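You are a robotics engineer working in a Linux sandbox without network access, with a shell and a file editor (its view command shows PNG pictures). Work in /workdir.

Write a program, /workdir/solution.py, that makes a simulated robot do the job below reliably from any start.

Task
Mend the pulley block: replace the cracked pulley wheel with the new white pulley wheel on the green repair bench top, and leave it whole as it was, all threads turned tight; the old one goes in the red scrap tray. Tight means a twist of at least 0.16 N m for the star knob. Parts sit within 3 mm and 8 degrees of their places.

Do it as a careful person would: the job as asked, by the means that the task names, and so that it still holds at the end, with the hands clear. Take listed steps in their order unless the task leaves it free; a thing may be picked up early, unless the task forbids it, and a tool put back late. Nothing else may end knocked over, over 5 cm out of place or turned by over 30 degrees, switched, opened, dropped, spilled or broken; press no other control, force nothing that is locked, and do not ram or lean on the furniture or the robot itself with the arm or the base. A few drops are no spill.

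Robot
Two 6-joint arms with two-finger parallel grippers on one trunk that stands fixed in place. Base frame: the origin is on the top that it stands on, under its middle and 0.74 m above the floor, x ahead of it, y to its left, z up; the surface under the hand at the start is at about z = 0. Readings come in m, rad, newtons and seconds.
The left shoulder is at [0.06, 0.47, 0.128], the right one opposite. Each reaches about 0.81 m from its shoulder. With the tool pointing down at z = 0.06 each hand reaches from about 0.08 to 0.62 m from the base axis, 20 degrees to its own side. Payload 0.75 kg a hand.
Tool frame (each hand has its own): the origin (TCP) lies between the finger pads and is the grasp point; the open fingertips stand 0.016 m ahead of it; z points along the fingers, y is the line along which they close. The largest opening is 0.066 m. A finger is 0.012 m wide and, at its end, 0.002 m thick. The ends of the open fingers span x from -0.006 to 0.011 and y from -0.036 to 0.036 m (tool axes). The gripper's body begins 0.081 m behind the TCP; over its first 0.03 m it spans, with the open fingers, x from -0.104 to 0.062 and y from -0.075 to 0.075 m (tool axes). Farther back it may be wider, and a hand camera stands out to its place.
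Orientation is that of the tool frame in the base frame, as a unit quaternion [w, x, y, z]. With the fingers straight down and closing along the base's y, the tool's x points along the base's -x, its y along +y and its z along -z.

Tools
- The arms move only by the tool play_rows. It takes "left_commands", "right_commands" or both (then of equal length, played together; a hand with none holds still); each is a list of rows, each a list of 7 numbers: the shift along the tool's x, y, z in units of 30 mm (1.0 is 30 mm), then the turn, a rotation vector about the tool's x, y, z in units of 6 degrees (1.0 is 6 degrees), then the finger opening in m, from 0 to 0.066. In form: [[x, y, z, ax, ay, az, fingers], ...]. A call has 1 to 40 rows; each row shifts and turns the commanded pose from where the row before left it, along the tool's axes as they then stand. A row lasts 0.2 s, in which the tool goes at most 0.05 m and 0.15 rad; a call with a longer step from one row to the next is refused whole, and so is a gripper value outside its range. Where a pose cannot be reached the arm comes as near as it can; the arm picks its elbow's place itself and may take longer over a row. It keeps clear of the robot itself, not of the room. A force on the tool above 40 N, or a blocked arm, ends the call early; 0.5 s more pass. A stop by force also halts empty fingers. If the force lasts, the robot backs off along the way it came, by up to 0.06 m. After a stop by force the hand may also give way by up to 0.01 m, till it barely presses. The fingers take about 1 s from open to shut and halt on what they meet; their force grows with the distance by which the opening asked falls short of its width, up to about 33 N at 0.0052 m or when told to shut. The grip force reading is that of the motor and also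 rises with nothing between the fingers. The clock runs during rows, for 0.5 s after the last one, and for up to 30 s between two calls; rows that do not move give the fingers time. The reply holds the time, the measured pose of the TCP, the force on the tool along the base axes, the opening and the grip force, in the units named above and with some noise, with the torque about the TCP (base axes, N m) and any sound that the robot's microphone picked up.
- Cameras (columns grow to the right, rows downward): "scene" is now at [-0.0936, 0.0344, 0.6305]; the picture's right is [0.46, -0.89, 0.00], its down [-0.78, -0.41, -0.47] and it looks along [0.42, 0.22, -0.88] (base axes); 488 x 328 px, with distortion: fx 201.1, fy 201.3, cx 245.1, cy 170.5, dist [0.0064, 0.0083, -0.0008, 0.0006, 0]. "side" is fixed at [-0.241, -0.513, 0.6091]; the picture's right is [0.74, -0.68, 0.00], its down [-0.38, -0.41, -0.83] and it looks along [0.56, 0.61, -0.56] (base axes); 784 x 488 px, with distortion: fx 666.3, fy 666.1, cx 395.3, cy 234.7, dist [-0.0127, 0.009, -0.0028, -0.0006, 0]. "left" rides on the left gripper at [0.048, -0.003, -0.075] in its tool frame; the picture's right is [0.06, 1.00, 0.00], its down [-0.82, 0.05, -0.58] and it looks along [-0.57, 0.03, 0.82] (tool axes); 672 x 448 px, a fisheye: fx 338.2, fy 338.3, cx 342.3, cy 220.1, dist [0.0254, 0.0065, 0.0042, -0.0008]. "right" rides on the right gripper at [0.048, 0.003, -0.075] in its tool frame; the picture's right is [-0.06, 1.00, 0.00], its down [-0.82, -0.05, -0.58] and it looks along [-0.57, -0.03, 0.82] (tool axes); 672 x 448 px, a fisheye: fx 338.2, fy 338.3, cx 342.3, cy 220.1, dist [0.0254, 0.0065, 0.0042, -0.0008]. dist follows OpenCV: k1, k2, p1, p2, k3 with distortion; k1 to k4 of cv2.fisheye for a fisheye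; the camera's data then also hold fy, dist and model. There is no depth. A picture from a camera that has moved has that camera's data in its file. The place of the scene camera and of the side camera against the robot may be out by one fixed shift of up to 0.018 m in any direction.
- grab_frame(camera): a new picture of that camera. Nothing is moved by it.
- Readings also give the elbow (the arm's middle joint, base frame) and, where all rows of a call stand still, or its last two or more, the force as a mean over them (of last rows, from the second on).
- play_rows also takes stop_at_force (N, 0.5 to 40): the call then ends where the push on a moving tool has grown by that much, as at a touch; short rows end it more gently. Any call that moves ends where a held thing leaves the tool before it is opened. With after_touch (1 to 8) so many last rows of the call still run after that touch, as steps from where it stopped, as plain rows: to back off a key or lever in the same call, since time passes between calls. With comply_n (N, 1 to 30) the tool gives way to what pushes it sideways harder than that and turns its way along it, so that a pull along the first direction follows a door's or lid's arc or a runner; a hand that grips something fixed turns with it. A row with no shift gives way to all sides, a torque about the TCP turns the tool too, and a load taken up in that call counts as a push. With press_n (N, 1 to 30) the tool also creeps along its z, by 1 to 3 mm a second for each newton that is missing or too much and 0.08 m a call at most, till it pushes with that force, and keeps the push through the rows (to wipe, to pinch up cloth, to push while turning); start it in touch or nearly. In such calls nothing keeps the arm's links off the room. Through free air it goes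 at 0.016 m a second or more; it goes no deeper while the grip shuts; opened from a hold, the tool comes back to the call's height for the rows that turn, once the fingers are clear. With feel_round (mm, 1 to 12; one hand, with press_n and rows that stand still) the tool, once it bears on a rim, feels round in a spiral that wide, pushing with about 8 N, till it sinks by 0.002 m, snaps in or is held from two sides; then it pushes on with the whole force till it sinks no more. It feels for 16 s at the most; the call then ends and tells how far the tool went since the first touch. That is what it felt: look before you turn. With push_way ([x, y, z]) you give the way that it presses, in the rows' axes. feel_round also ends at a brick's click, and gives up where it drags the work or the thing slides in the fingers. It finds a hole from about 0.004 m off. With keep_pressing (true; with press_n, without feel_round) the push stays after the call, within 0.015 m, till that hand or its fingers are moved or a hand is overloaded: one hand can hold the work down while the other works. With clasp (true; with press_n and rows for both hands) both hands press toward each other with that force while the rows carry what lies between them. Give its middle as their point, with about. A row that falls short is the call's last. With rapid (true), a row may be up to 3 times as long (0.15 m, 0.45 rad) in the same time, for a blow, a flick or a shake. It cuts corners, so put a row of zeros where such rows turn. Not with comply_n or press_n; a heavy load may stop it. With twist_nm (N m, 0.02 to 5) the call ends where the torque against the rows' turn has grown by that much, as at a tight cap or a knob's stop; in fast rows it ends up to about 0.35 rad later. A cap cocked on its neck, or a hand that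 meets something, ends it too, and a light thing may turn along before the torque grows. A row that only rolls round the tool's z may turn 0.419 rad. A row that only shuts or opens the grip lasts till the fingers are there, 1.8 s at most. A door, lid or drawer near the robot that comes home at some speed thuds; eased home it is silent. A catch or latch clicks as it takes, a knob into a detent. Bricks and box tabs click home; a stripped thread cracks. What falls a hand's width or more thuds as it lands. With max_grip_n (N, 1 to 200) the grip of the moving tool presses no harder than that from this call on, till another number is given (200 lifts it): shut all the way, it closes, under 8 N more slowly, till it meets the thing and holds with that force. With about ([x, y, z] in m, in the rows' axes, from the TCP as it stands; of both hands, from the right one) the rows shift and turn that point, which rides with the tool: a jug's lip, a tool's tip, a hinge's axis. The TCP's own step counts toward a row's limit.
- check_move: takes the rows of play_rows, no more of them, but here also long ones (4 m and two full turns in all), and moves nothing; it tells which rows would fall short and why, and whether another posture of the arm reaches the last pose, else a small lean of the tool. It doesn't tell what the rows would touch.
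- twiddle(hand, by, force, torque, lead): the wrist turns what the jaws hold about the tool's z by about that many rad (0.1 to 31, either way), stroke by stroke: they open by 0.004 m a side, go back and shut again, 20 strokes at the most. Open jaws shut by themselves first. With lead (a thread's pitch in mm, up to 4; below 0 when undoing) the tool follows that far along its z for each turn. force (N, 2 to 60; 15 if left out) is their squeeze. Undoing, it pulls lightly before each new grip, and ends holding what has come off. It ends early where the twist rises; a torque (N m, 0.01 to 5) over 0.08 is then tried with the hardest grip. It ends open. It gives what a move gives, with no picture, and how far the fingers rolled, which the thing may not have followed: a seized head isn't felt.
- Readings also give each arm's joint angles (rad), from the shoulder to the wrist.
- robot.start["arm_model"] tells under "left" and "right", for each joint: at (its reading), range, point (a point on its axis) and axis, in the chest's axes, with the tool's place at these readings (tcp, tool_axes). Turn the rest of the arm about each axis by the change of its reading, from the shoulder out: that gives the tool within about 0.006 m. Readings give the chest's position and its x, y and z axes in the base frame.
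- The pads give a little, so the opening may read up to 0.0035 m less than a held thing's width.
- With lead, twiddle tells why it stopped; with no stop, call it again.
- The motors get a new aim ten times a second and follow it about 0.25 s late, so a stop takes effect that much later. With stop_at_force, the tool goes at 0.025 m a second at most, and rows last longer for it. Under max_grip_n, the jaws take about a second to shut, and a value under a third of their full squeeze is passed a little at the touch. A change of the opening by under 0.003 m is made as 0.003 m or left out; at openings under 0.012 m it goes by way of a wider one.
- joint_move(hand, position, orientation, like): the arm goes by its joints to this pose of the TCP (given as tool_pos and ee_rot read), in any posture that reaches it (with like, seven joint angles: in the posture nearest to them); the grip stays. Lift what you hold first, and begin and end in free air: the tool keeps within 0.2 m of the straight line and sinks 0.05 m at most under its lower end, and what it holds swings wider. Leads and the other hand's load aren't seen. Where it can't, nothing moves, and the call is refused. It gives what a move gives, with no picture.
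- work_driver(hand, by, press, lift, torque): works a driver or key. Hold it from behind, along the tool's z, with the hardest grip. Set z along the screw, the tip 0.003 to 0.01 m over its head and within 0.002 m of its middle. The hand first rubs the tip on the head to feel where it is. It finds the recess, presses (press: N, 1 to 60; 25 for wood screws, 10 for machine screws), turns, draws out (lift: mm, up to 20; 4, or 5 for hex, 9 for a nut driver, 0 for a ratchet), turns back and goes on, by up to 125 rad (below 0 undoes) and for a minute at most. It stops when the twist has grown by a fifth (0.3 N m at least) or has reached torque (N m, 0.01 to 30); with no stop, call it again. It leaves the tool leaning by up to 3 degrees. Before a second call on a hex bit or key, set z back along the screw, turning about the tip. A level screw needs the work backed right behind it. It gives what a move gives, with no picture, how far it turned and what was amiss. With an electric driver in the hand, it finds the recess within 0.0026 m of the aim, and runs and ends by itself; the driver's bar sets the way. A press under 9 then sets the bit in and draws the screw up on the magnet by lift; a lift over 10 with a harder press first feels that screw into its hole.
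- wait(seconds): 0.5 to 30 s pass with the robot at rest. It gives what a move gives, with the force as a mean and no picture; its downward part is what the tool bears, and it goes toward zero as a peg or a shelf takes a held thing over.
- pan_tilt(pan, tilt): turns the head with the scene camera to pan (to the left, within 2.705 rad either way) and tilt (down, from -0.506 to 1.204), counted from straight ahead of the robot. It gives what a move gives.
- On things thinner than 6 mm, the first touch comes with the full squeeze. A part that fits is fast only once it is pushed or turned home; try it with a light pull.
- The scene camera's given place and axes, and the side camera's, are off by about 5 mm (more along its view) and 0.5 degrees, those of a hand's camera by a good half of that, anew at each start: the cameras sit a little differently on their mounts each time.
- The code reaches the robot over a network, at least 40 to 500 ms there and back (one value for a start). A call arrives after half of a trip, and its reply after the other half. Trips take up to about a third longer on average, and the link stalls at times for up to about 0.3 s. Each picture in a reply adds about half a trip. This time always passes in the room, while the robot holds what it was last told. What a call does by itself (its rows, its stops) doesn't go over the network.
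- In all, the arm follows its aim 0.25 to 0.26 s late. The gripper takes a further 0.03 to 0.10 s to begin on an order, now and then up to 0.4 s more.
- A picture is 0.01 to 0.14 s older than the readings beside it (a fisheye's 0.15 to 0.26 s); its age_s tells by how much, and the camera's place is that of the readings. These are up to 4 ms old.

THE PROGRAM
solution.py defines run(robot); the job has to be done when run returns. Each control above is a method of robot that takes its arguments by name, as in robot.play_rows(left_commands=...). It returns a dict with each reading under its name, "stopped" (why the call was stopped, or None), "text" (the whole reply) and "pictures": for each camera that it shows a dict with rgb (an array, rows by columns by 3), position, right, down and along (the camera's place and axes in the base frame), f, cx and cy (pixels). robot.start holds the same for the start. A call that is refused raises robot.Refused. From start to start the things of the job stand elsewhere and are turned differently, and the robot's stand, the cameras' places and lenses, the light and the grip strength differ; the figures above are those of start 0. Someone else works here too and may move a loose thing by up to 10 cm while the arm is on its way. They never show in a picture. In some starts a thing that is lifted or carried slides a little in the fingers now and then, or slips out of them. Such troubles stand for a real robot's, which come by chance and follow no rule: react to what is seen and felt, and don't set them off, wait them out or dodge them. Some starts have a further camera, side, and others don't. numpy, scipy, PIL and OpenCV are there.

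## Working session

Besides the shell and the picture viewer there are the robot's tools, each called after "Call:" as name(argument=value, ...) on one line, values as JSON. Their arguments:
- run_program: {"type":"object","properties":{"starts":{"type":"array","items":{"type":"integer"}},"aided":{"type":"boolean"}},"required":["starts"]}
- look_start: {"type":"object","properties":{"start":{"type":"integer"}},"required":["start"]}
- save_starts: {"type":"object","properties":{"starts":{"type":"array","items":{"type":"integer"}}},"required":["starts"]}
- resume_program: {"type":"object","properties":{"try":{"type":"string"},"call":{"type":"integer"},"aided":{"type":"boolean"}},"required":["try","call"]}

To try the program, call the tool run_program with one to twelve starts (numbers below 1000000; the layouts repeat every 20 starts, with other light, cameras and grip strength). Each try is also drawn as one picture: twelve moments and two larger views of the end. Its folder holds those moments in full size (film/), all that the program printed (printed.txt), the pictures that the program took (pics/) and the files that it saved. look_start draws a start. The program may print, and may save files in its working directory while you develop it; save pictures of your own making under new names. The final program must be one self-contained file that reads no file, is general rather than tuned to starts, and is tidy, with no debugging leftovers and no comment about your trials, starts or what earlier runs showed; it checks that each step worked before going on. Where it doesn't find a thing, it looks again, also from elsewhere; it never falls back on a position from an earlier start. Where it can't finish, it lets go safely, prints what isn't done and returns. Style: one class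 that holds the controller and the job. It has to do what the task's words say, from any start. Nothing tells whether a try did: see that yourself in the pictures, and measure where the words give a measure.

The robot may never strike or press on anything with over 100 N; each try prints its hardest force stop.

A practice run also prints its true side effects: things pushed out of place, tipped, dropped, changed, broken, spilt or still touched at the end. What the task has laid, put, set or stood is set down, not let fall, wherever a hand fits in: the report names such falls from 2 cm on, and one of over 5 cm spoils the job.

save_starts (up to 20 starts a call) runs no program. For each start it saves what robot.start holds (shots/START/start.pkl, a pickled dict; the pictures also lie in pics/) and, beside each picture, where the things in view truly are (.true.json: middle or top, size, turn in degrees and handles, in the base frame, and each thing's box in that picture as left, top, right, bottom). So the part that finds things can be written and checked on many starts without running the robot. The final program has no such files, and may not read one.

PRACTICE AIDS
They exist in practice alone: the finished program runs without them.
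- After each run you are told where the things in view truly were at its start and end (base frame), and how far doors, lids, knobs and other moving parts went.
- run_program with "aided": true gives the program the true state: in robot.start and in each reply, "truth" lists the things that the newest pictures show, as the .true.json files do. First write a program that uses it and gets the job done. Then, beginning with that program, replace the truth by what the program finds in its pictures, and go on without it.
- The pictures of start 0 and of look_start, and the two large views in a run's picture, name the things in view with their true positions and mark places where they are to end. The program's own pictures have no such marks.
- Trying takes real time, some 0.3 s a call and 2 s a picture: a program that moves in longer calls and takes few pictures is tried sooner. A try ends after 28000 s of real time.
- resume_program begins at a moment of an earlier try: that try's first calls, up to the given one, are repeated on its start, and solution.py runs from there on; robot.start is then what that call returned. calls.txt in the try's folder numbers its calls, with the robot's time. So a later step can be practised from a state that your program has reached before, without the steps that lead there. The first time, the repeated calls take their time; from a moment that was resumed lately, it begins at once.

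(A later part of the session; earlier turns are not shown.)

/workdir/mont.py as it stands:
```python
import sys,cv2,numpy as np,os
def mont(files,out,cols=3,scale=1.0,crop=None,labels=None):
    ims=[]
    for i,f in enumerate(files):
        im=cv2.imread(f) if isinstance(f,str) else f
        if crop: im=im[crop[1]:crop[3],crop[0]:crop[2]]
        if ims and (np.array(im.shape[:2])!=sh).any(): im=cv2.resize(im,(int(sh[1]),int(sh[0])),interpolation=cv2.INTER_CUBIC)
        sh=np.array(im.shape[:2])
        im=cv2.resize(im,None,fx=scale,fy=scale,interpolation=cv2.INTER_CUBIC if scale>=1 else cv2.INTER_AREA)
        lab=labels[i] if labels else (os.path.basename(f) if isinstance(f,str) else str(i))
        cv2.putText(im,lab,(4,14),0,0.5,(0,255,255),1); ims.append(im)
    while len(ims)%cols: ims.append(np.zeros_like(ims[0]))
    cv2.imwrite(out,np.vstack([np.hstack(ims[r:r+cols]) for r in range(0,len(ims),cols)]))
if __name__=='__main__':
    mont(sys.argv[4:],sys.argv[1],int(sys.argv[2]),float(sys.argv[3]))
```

View /workdir/view/a.png

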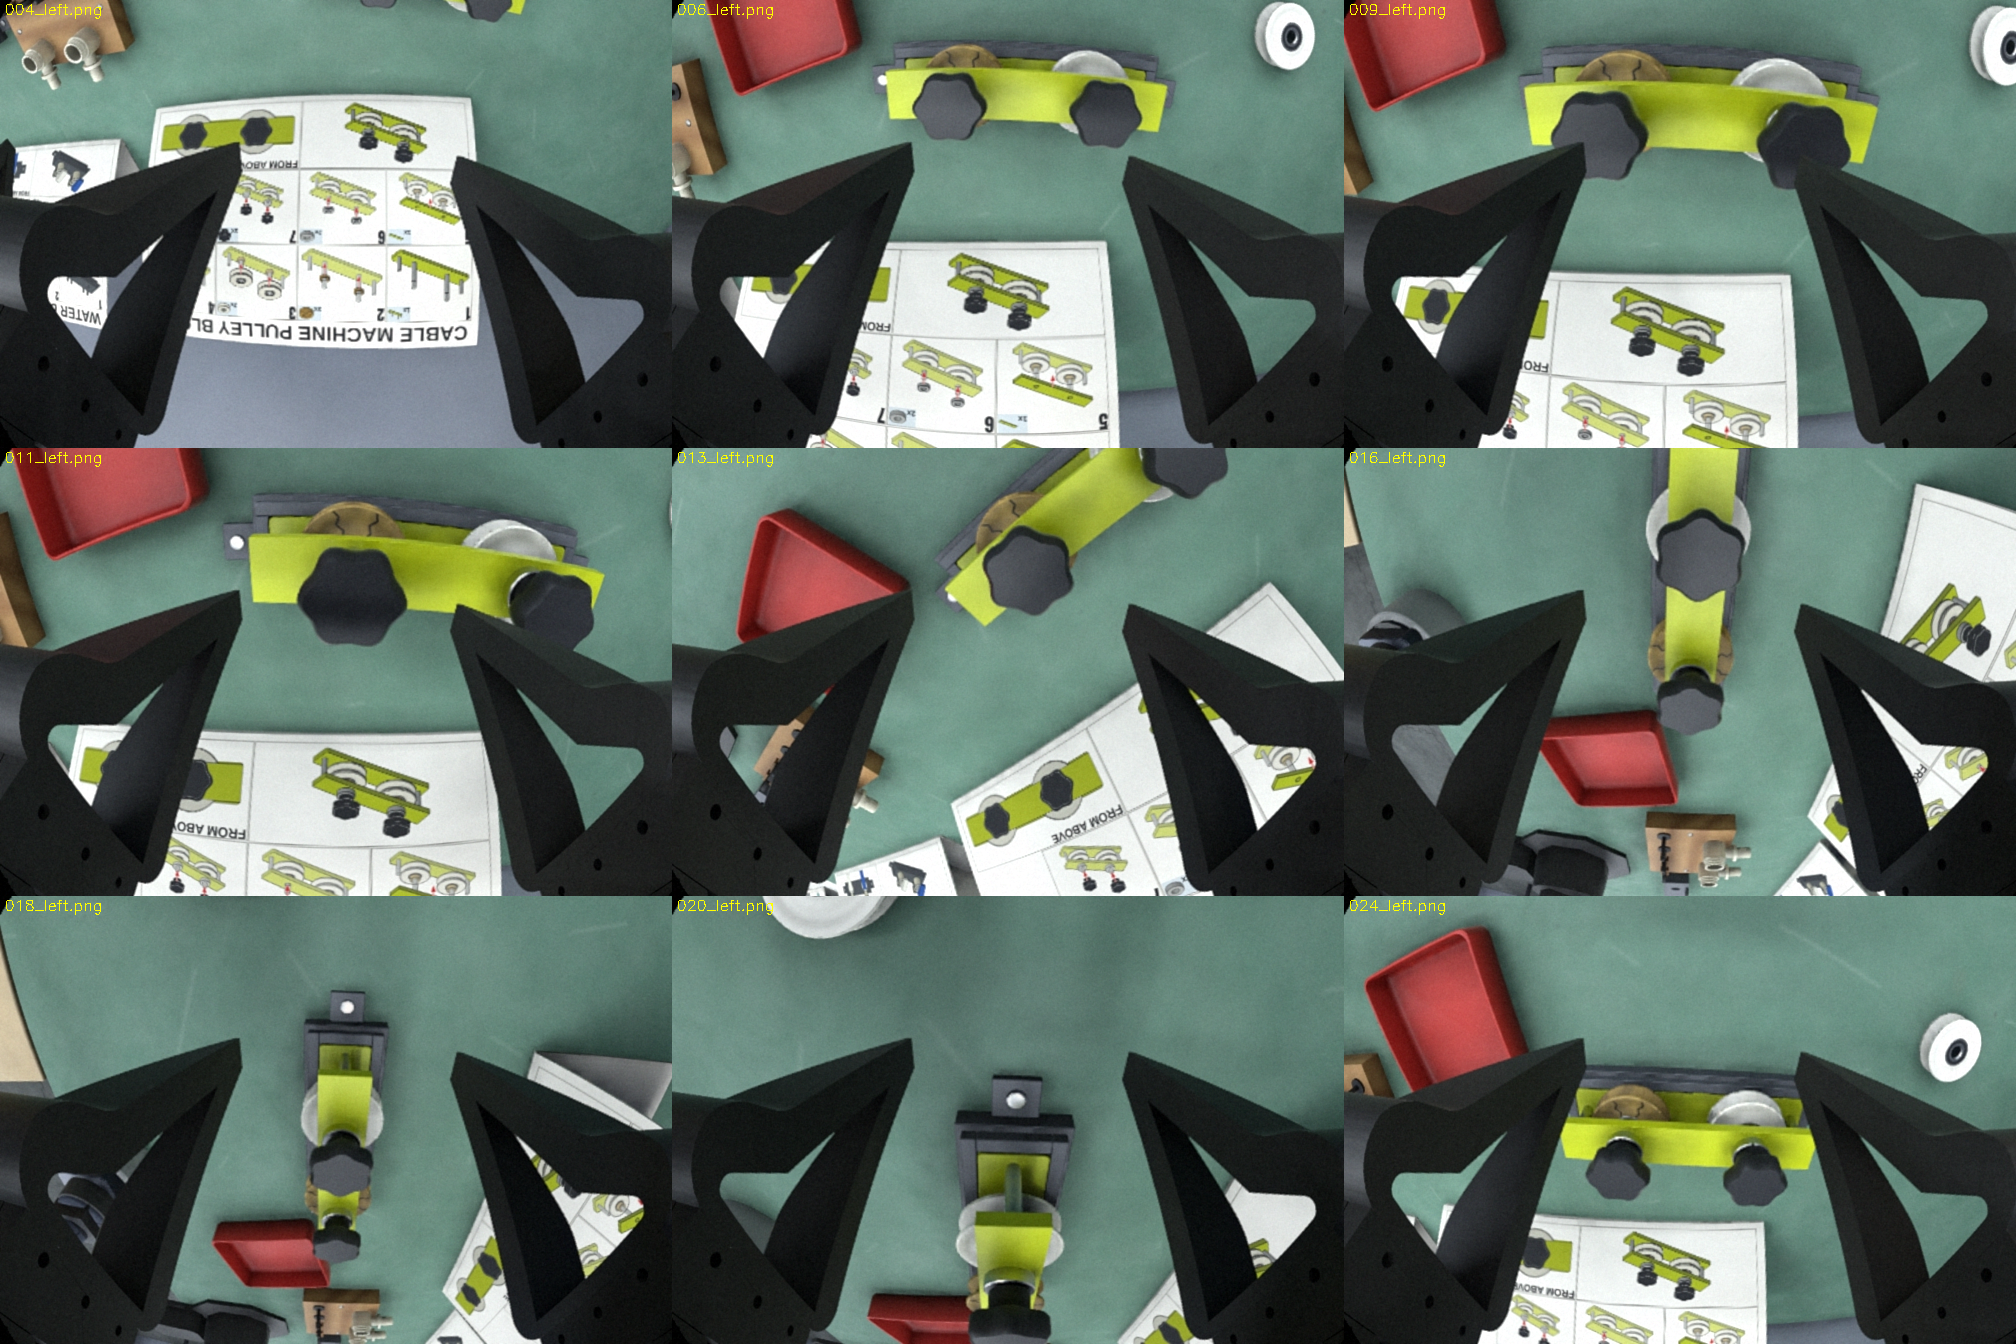

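View /workdir/view/b.png

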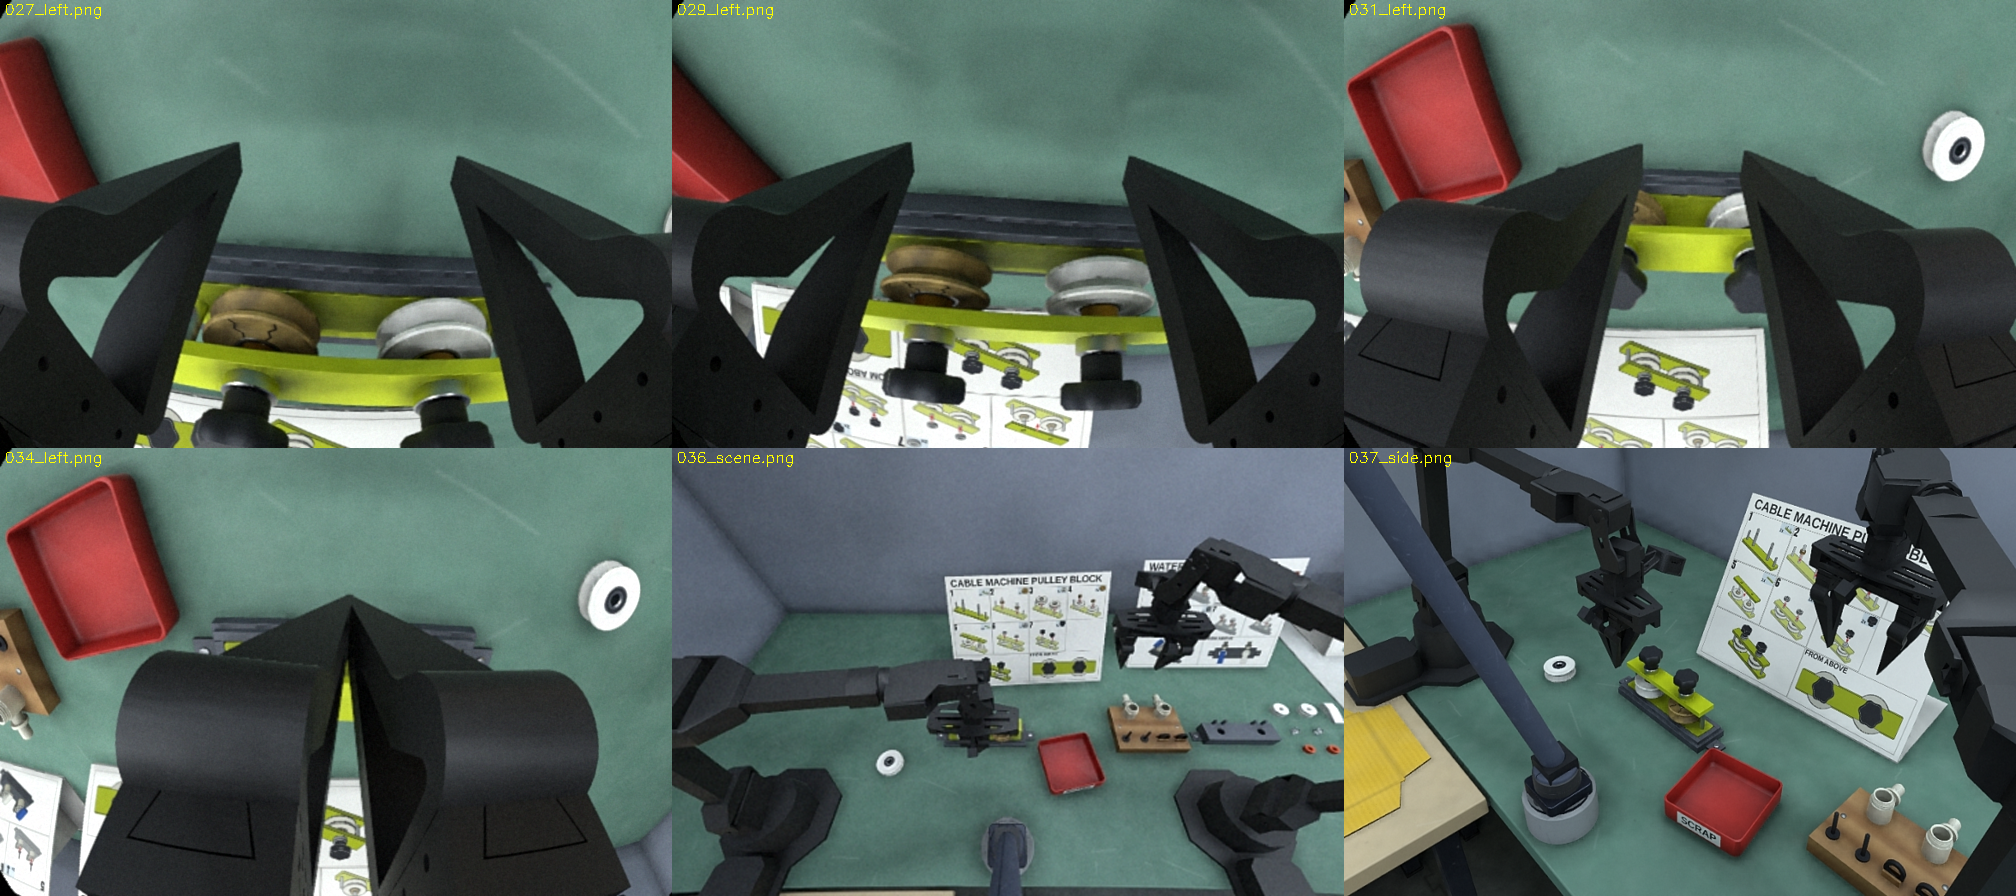

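```bash
cd /workdir; python3 -c "
import cv2,numpy as np
a=cv2.imread('shots/0/pics/000_right.png')[::-1,::-1][0:300,150:520]
b=cv2.imread('runs/002_start0/pics/029_left.png')[::-1,::-1][20:320,150:520]
c=cv2.imread('shots/0/pics/000_left.png')[::-1,::-1][0:300,300:670]
d=cv2.imread('runs/002_start0/pics/020_left.png')[::-1,::-1][0:300,150:520]
cv2.imwrite('view/a.png',cv2.resize(np.vstack([np.hstack([a,b]),np.hstack([c,d])]),None,fx=2.6,fy=2.6,interpolation=cv2.INTER_CUBIC))
"
```

```text
(no output)
```

View /workdir/view/a.png

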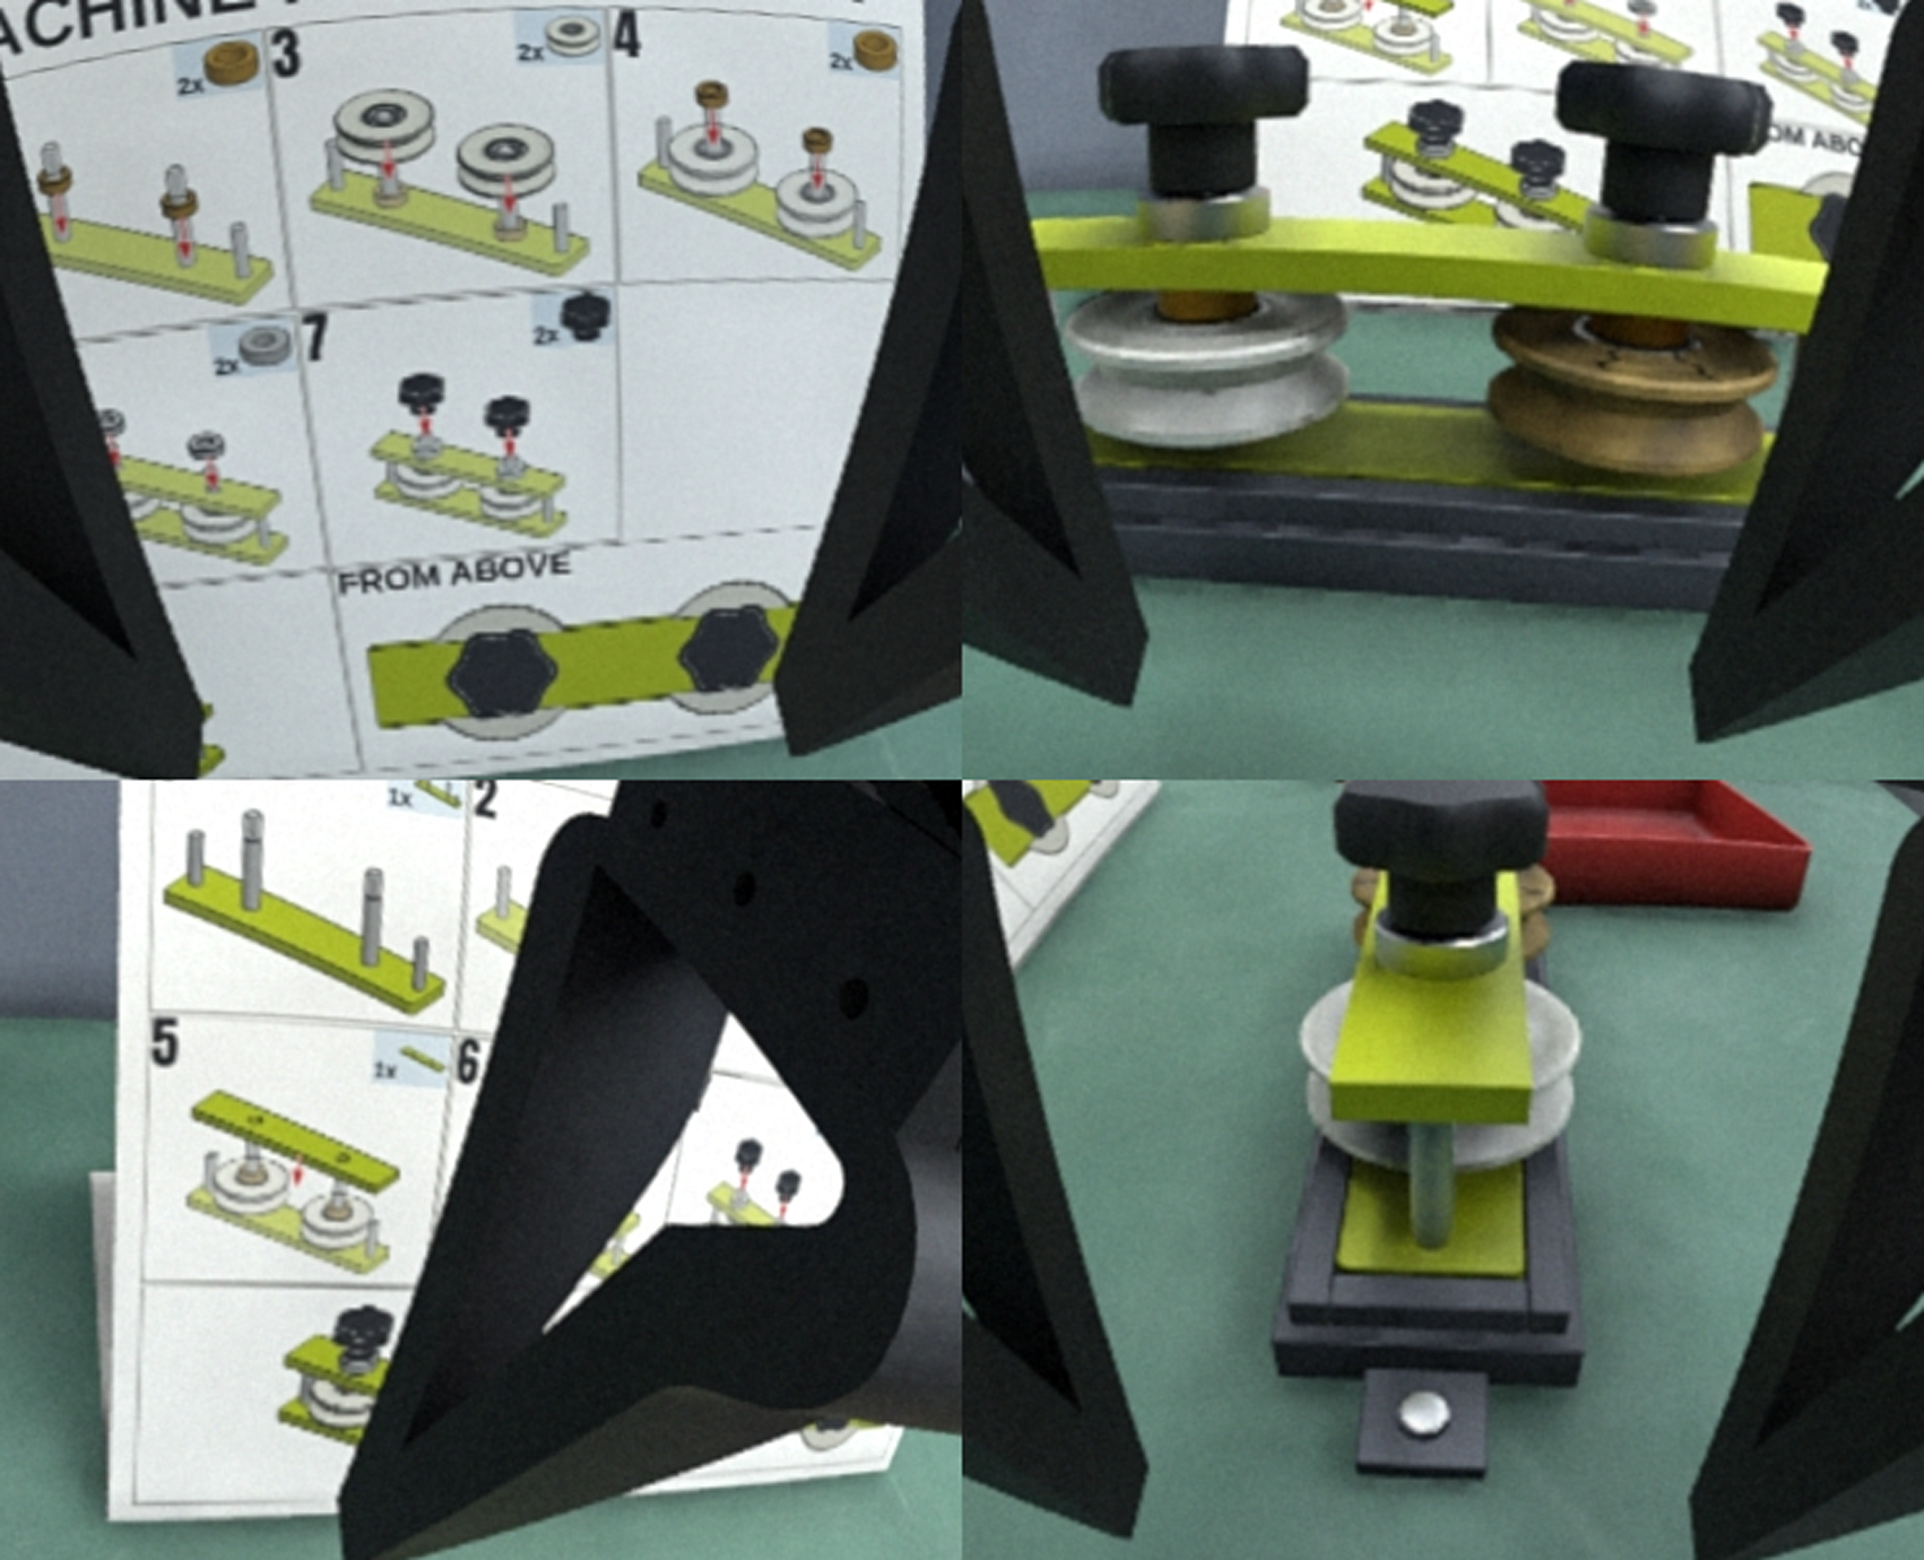

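```bash
cd /workdir
cat > solution.py <<'E'
import numpy as np, os, sys, time, pickle
from scipy.spatial.transform import Rotation as Rot
def q2R(q): return Rot.from_quat([q[1],q[2],q[3],q[0]]).as_matrix()
DOWN=np.diag([-1.,1,-1])
def ori(yaw=0,pitch=0,roll=0):
    return Rot.from_euler('ZYX',[yaw,pitch,roll],degrees=True).as_matrix()@DOWN
def run(robot):
    st=robot.start
    cmd={h:[np.array(st[h+'_tool_pos']),q2R(st[h+'_ee_rot'])] for h in('left','right')}
    log=[]
    yb=[t for t in st['truth'] if t['name']=='axle plate'][0]['centre'][1]
    def move(h,p,R,w=0.066,still=2,tag=''):
        p0,R0=cmd[h]; p=np.array(p,float)
        rv=Rot.from_matrix(R0.T@R).as_rotvec()
        n=int(max(1,np.ceil(np.linalg.norm(p-p0)/0.025),np.ceil(np.linalg.norm(rv)/0.12)))
        rows=[];Rc=R0
        for i in range(n):
            rows.append(list(Rc.T@(p-p0)/n/0.03)+list(np.degrees(rv)/n/6)+[w]); Rc=Rc@Rot.from_rotvec(rv/n).as_matrix()
        rows+=[[0]*6+[w]]*still
        r=robot.play_rows(**{h+'_commands':rows})
        cmd[h]=[p,R]
        r.pop('truth',None)
        log.append(dict(kind='move',h=h,p=p,R=R,r=r,tag=tag))
        return r
    def pic(c):
        r=robot.grab_frame(camera=c); log.append(dict(kind='pic',h=c,pic=r['pictures'][c]))
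    move('right',[0.28,-0.3,0.26],ori())
    for h,s in (('left',1),('right',-1)):
        R=ori(-90*s)
        c=np.array([0.25,yb-0.043,0.15])
        move(h,c+[0,0,0.05],R); move(h,c,R); pic(h)
        for ax in range(3):
            e=np.eye(3)[ax]
            seq=list(range(2,13,2))+list(range(10,-13,-2))+list(range(-10,1,2))
            for k,v in enumerate(seq):
                move(h,c+e*v*0.001,R,tag=f'sweep{ax}')
                if k in(5,11,17,23) and h=='left': pic(h)
        for p,o in (([0.25,yb+0.043*s,0.20],(-90*s,)),([0.25,yb+0.1*s,0.13],(-90*s,)),([0.25,yb+0.16*s,0.06],(-90*s,)),([0.25,yb+0.16*s,0.14],(-90*s,)),([0.18,yb+0.1*s,0.14],(-60*s,)),([0.15,yb,0.08],(0,)),([0.15,yb,0.16],(0,)),([0.22,yb,0.16],(0,)),([0.22,yb,0.16],(30*s,)),([0.29,yb+0.1*s,0.16],(-120*s,)),([0.25,yb,0.16],(-90*s,10,10))):
            move(h,p,ori(*o)); pic(h)
        move(h,[0.2,0.28*s,0.2],ori(-90*s))
        for w in (0.05,0.03,0.015,0.0):
            move(h,[0.2,0.28*s,0.2],ori(-90*s),w=w,still=5); pic(h)
        move(h,[0.2,0.3*s,0.26],ori(-90*s))
    pickle.dump(dict(start=st,log=log),open('log.pkl','wb'))
E
```

```text
(no output)
```

Call:
run_program(starts=[0,4,8], aided=true)

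```text
start 0: the program ran to its end; ended at 268 s after 227 calls; force stops 0; side effects: none; picture: runs/003_start0/film.png
truly, at the start (base frame, m): white pulley wheel middle [0.25, 0.101, 0.037], turned -90.0 degrees; white pulley wheel middle [0.175, 0.279, 0.009], turned 71.0 degrees; cover plate middle [0.25, 0.058, 0.058], turned -90.0 degrees; thick washer middle [0.25, 0.101, 0.066], turned -90.0 degrees; thick washer middle [0.25, 0.015, 0.066], turned -90.0 degrees; star knob middle [0.25, 0.101, 0.084], turned -90.0 degrees; star knob middle [0.25, 0.015, 0.084], turned -90.0 degrees; cracked pulley wheel middle [0.25, 0.015, 0.037], turned -90.0 degrees; red scrap tray top [0.174, -0.145, 0.004], turned -79.0 degrees; axle plate middle [0.25, 0.058, 0.047], turned -90.0 degrees; pulley leaflet middle [0.513, -0.055, 0.133], turned -86.0 degrees; red scrap tray middle [0.174, -0.145, 0.016], turned -79.0 degrees; tap body middle [0.318, -0.312, 0.032], turned -90.0 degrees; valve stem middle [0.23, -0.287, 0.041], turned -90.0 degrees; valve stem middle [0.23, -0.332, 0.041], turned -90.0 degrees; black gasket middle [0.23, -0.374, 0.039], turned -90.0 degrees
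truly, at the end (base frame, m): white pulley wheel middle [0.25, 0.101, 0.037], turned -90.0 degrees; white pulley wheel middle [0.175, 0.279, 0.009], turned 71.0 degrees; cover plate middle [0.25, 0.058, 0.058], turned -90.0 degrees; thick washer middle [0.25, 0.101, 0.066], turned -90.0 degrees; thick washer middle [0.25, 0.015, 0.066], turned -90.0 degrees; star knob middle [0.25, 0.101, 0.084], turned -90.0 degrees; star knob middle [0.25, 0.015, 0.084], turned -90.0 degrees; cracked pulley wheel middle [0.25, 0.015, 0.037], turned -90.0 degrees; red scrap tray top [0.174, -0.145, 0.004], turned -79.0 degrees; tap body middle [0.318, -0.312, 0.032], turned -90.0 degrees; black gasket middle [0.23, -0.374, 0.039], turned -90.0 degrees; tap body middle [0.318, -0.392, 0.032], turned -90.0 degrees; valve stem middle [0.23, -0.332, 0.041], turned -90.0 degrees; black gasket middle [0.23, -0.416, 0.039], turned -90.0 degrees; valve stem middle [0.23, -0.287, 0.041], turned -90.0 degrees; red scrap tray middle [0.174, -0.145, 0.016], turned -79.0 degrees
truly, parts that move: yellow welcome box lid flap turns from 90 (shut) to 0 (open) degrees: 0 at the start, 0 to 0 on the way, 0 at the end; yellow welcome box right lid wing turns from 90 (shut) to 0 (open) degrees: 0 at the start, 0 to 0 on the way, 0 at the end

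start 4: the program ran to its end; ended at 364 s after 227 calls; force stops 0; side effects: none; picture: runs/003_start4/film.png
truly, at the start (base frame, m): white pulley wheel middle [0.25, 0.05, 0.037], turned -90.0 degrees; white pulley wheel middle [0.231, 0.201, 0.009], turned -165.0 degrees; cover plate middle [0.25, 0.007, 0.058], turned -90.0 degrees; thick washer middle [0.25, 0.05, 0.066], turned -90.0 degrees; thick washer middle [0.25, -0.036, 0.066], turned -90.0 degrees; star knob middle [0.25, 0.05, 0.084], turned -90.0 degrees; star knob middle [0.25, -0.036, 0.084], turned -90.0 degrees; cracked pulley wheel middle [0.25, -0.035, 0.037], turned -90.0 degrees; red scrap tray top [0.32, -0.211, 0.004], turned -119.0 degrees; red scrap tray middle [0.32, -0.211, 0.016], turned -119.0 degrees; axle plate middle [0.25, 0.007, 0.047], turned -90.0 degrees; valve stem middle [0.23, -0.338, 0.041], turned -90.0 degrees; tap body middle [0.318, -0.362, 0.032], turned -90.0 degrees; valve stem middle [0.23, -0.383, 0.041], turned -90.0 degrees; pulley leaflet middle [0.622, 0.015, 0.133], turned -89.0 degrees; black gasket middle [0.23, -0.424, 0.039], turned -90.0 degrees
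truly, at the end (base frame, m): white pulley wheel middle [0.25, 0.05, 0.037], turned -90.0 degrees; white pulley wheel middle [0.231, 0.201, 0.009], turned -165.0 degrees; cover plate middle [0.25, 0.007, 0.058], turned -90.0 degrees; thick washer middle [0.25, 0.05, 0.066], turned -90.0 degrees; thick washer middle [0.25, -0.036, 0.066], turned -90.0 degrees; star knob middle [0.25, 0.05, 0.084], turned -90.0 degrees; star knob middle [0.25, -0.036, 0.084], turned -90.0 degrees; cracked pulley wheel middle [0.25, -0.035, 0.037], turned -90.0 degrees; red scrap tray top [0.32, -0.211, 0.004], turned -119.0 degrees; valve stem middle [0.23, -0.338, 0.041], turned -90.0 degrees; valve stem middle [0.23, -0.383, 0.041], turned -90.0 degrees; black gasket middle [0.23, -0.424, 0.039], turned -90.0 degrees; tap body middle [0.318, -0.362, 0.032], turned -90.0 degrees; black gasket middle [0.23, -0.466, 0.039], turned -90.0 degrees; tap body middle [0.318, -0.442, 0.032], turned -90.0 degrees; red scrap tray middle [0.32, -0.211, 0.016], turned -119.0 degrees
truly, parts that move: yellow welcome box lid flap turns from 90 (shut) to 0 (open) degrees: 0 at the start, 0 to 0 on the way, 0 at the end; yellow welcome box right lid wing turns from 90 (shut) to 0 (open) degrees: 0 at the start, 0 to 0 on the way, 0 at the end

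start 8: the program ran to its end; ended at 282 s after 227 calls; force stops 0; side effects: none; picture: runs/003_start8/film.png
truly, at the start (base frame, m): white pulley wheel middle [0.25, 0.151, 0.037], turned -90.0 degrees; white pulley wheel middle [0.287, 0.356, 0.009], turned 81.0 degrees; cover plate middle [0.25, 0.108, 0.058], turned -90.0 degrees; thick washer middle [0.25, 0.151, 0.066], turned -90.0 degrees; thick washer middle [0.25, 0.065, 0.066], turned -90.0 degrees; star knob middle [0.25, 0.151, 0.084], turned -90.0 degrees; star knob middle [0.25, 0.065, 0.084], turned -90.0 degrees; cracked pulley wheel middle [0.25, 0.065, 0.037], turned -90.0 degrees; red scrap tray top [0.149, -0.088, 0.004], turned -117.0 degrees; axle plate middle [0.25, 0.108, 0.047], turned -90.0 degrees; red scrap tray middle [0.149, -0.088, 0.016], turned -117.0 degrees; valve stem middle [0.23, -0.237, 0.041], turned -90.0 degrees; tap body middle [0.318, -0.262, 0.032], turned -90.0 degrees; pulley leaflet middle [0.544, 0.09, 0.133], turned -91.0 degrees; valve stem middle [0.23, -0.282, 0.041], turned -90.0 degrees; black gasket middle [0.23, -0.324, 0.039], turned -90.0 degrees
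truly, at the end (base frame, m): white pulley wheel middle [0.25, 0.151, 0.037], turned -90.0 degrees; white pulley wheel middle [0.287, 0.356, 0.009], turned 81.0 degrees; cover plate middle [0.25, 0.108, 0.058], turned -90.0 degrees; thick washer middle [0.25, 0.151, 0.066], turned -90.0 degrees; thick washer middle [0.25, 0.065, 0.066], turned -90.0 degrees; star knob middle [0.25, 0.151, 0.084], turned -90.0 degrees; star knob middle [0.25, 0.065, 0.084], turned -90.0 degrees; cracked pulley wheel middle [0.25, 0.065, 0.037], turned -90.0 degrees; red scrap tray top [0.149, -0.088, 0.004], turned -117.0 degrees; black gasket middle [0.23, -0.366, 0.039], turned -90.0 degrees; black gasket middle [0.23, -0.324, 0.039], turned -90.0 degrees; valve stem middle [0.23, -0.282, 0.041], turned -90.0 degrees; tap body middle [0.318, -0.342, 0.032], turned -90.0 degrees; valve stem middle [0.23, -0.237, 0.041], turned -90.0 degrees; tap body middle [0.318, -0.262, 0.032], turned -90.0 degrees; axle plate middle [0.25, 0.108, 0.047], turned -90.0 degrees
truly, parts that move: yellow welcome box lid flap turns from 90 (shut) to 0 (open) degrees: 0 at the start, 0 to 0 on the way, 0 at the end
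```

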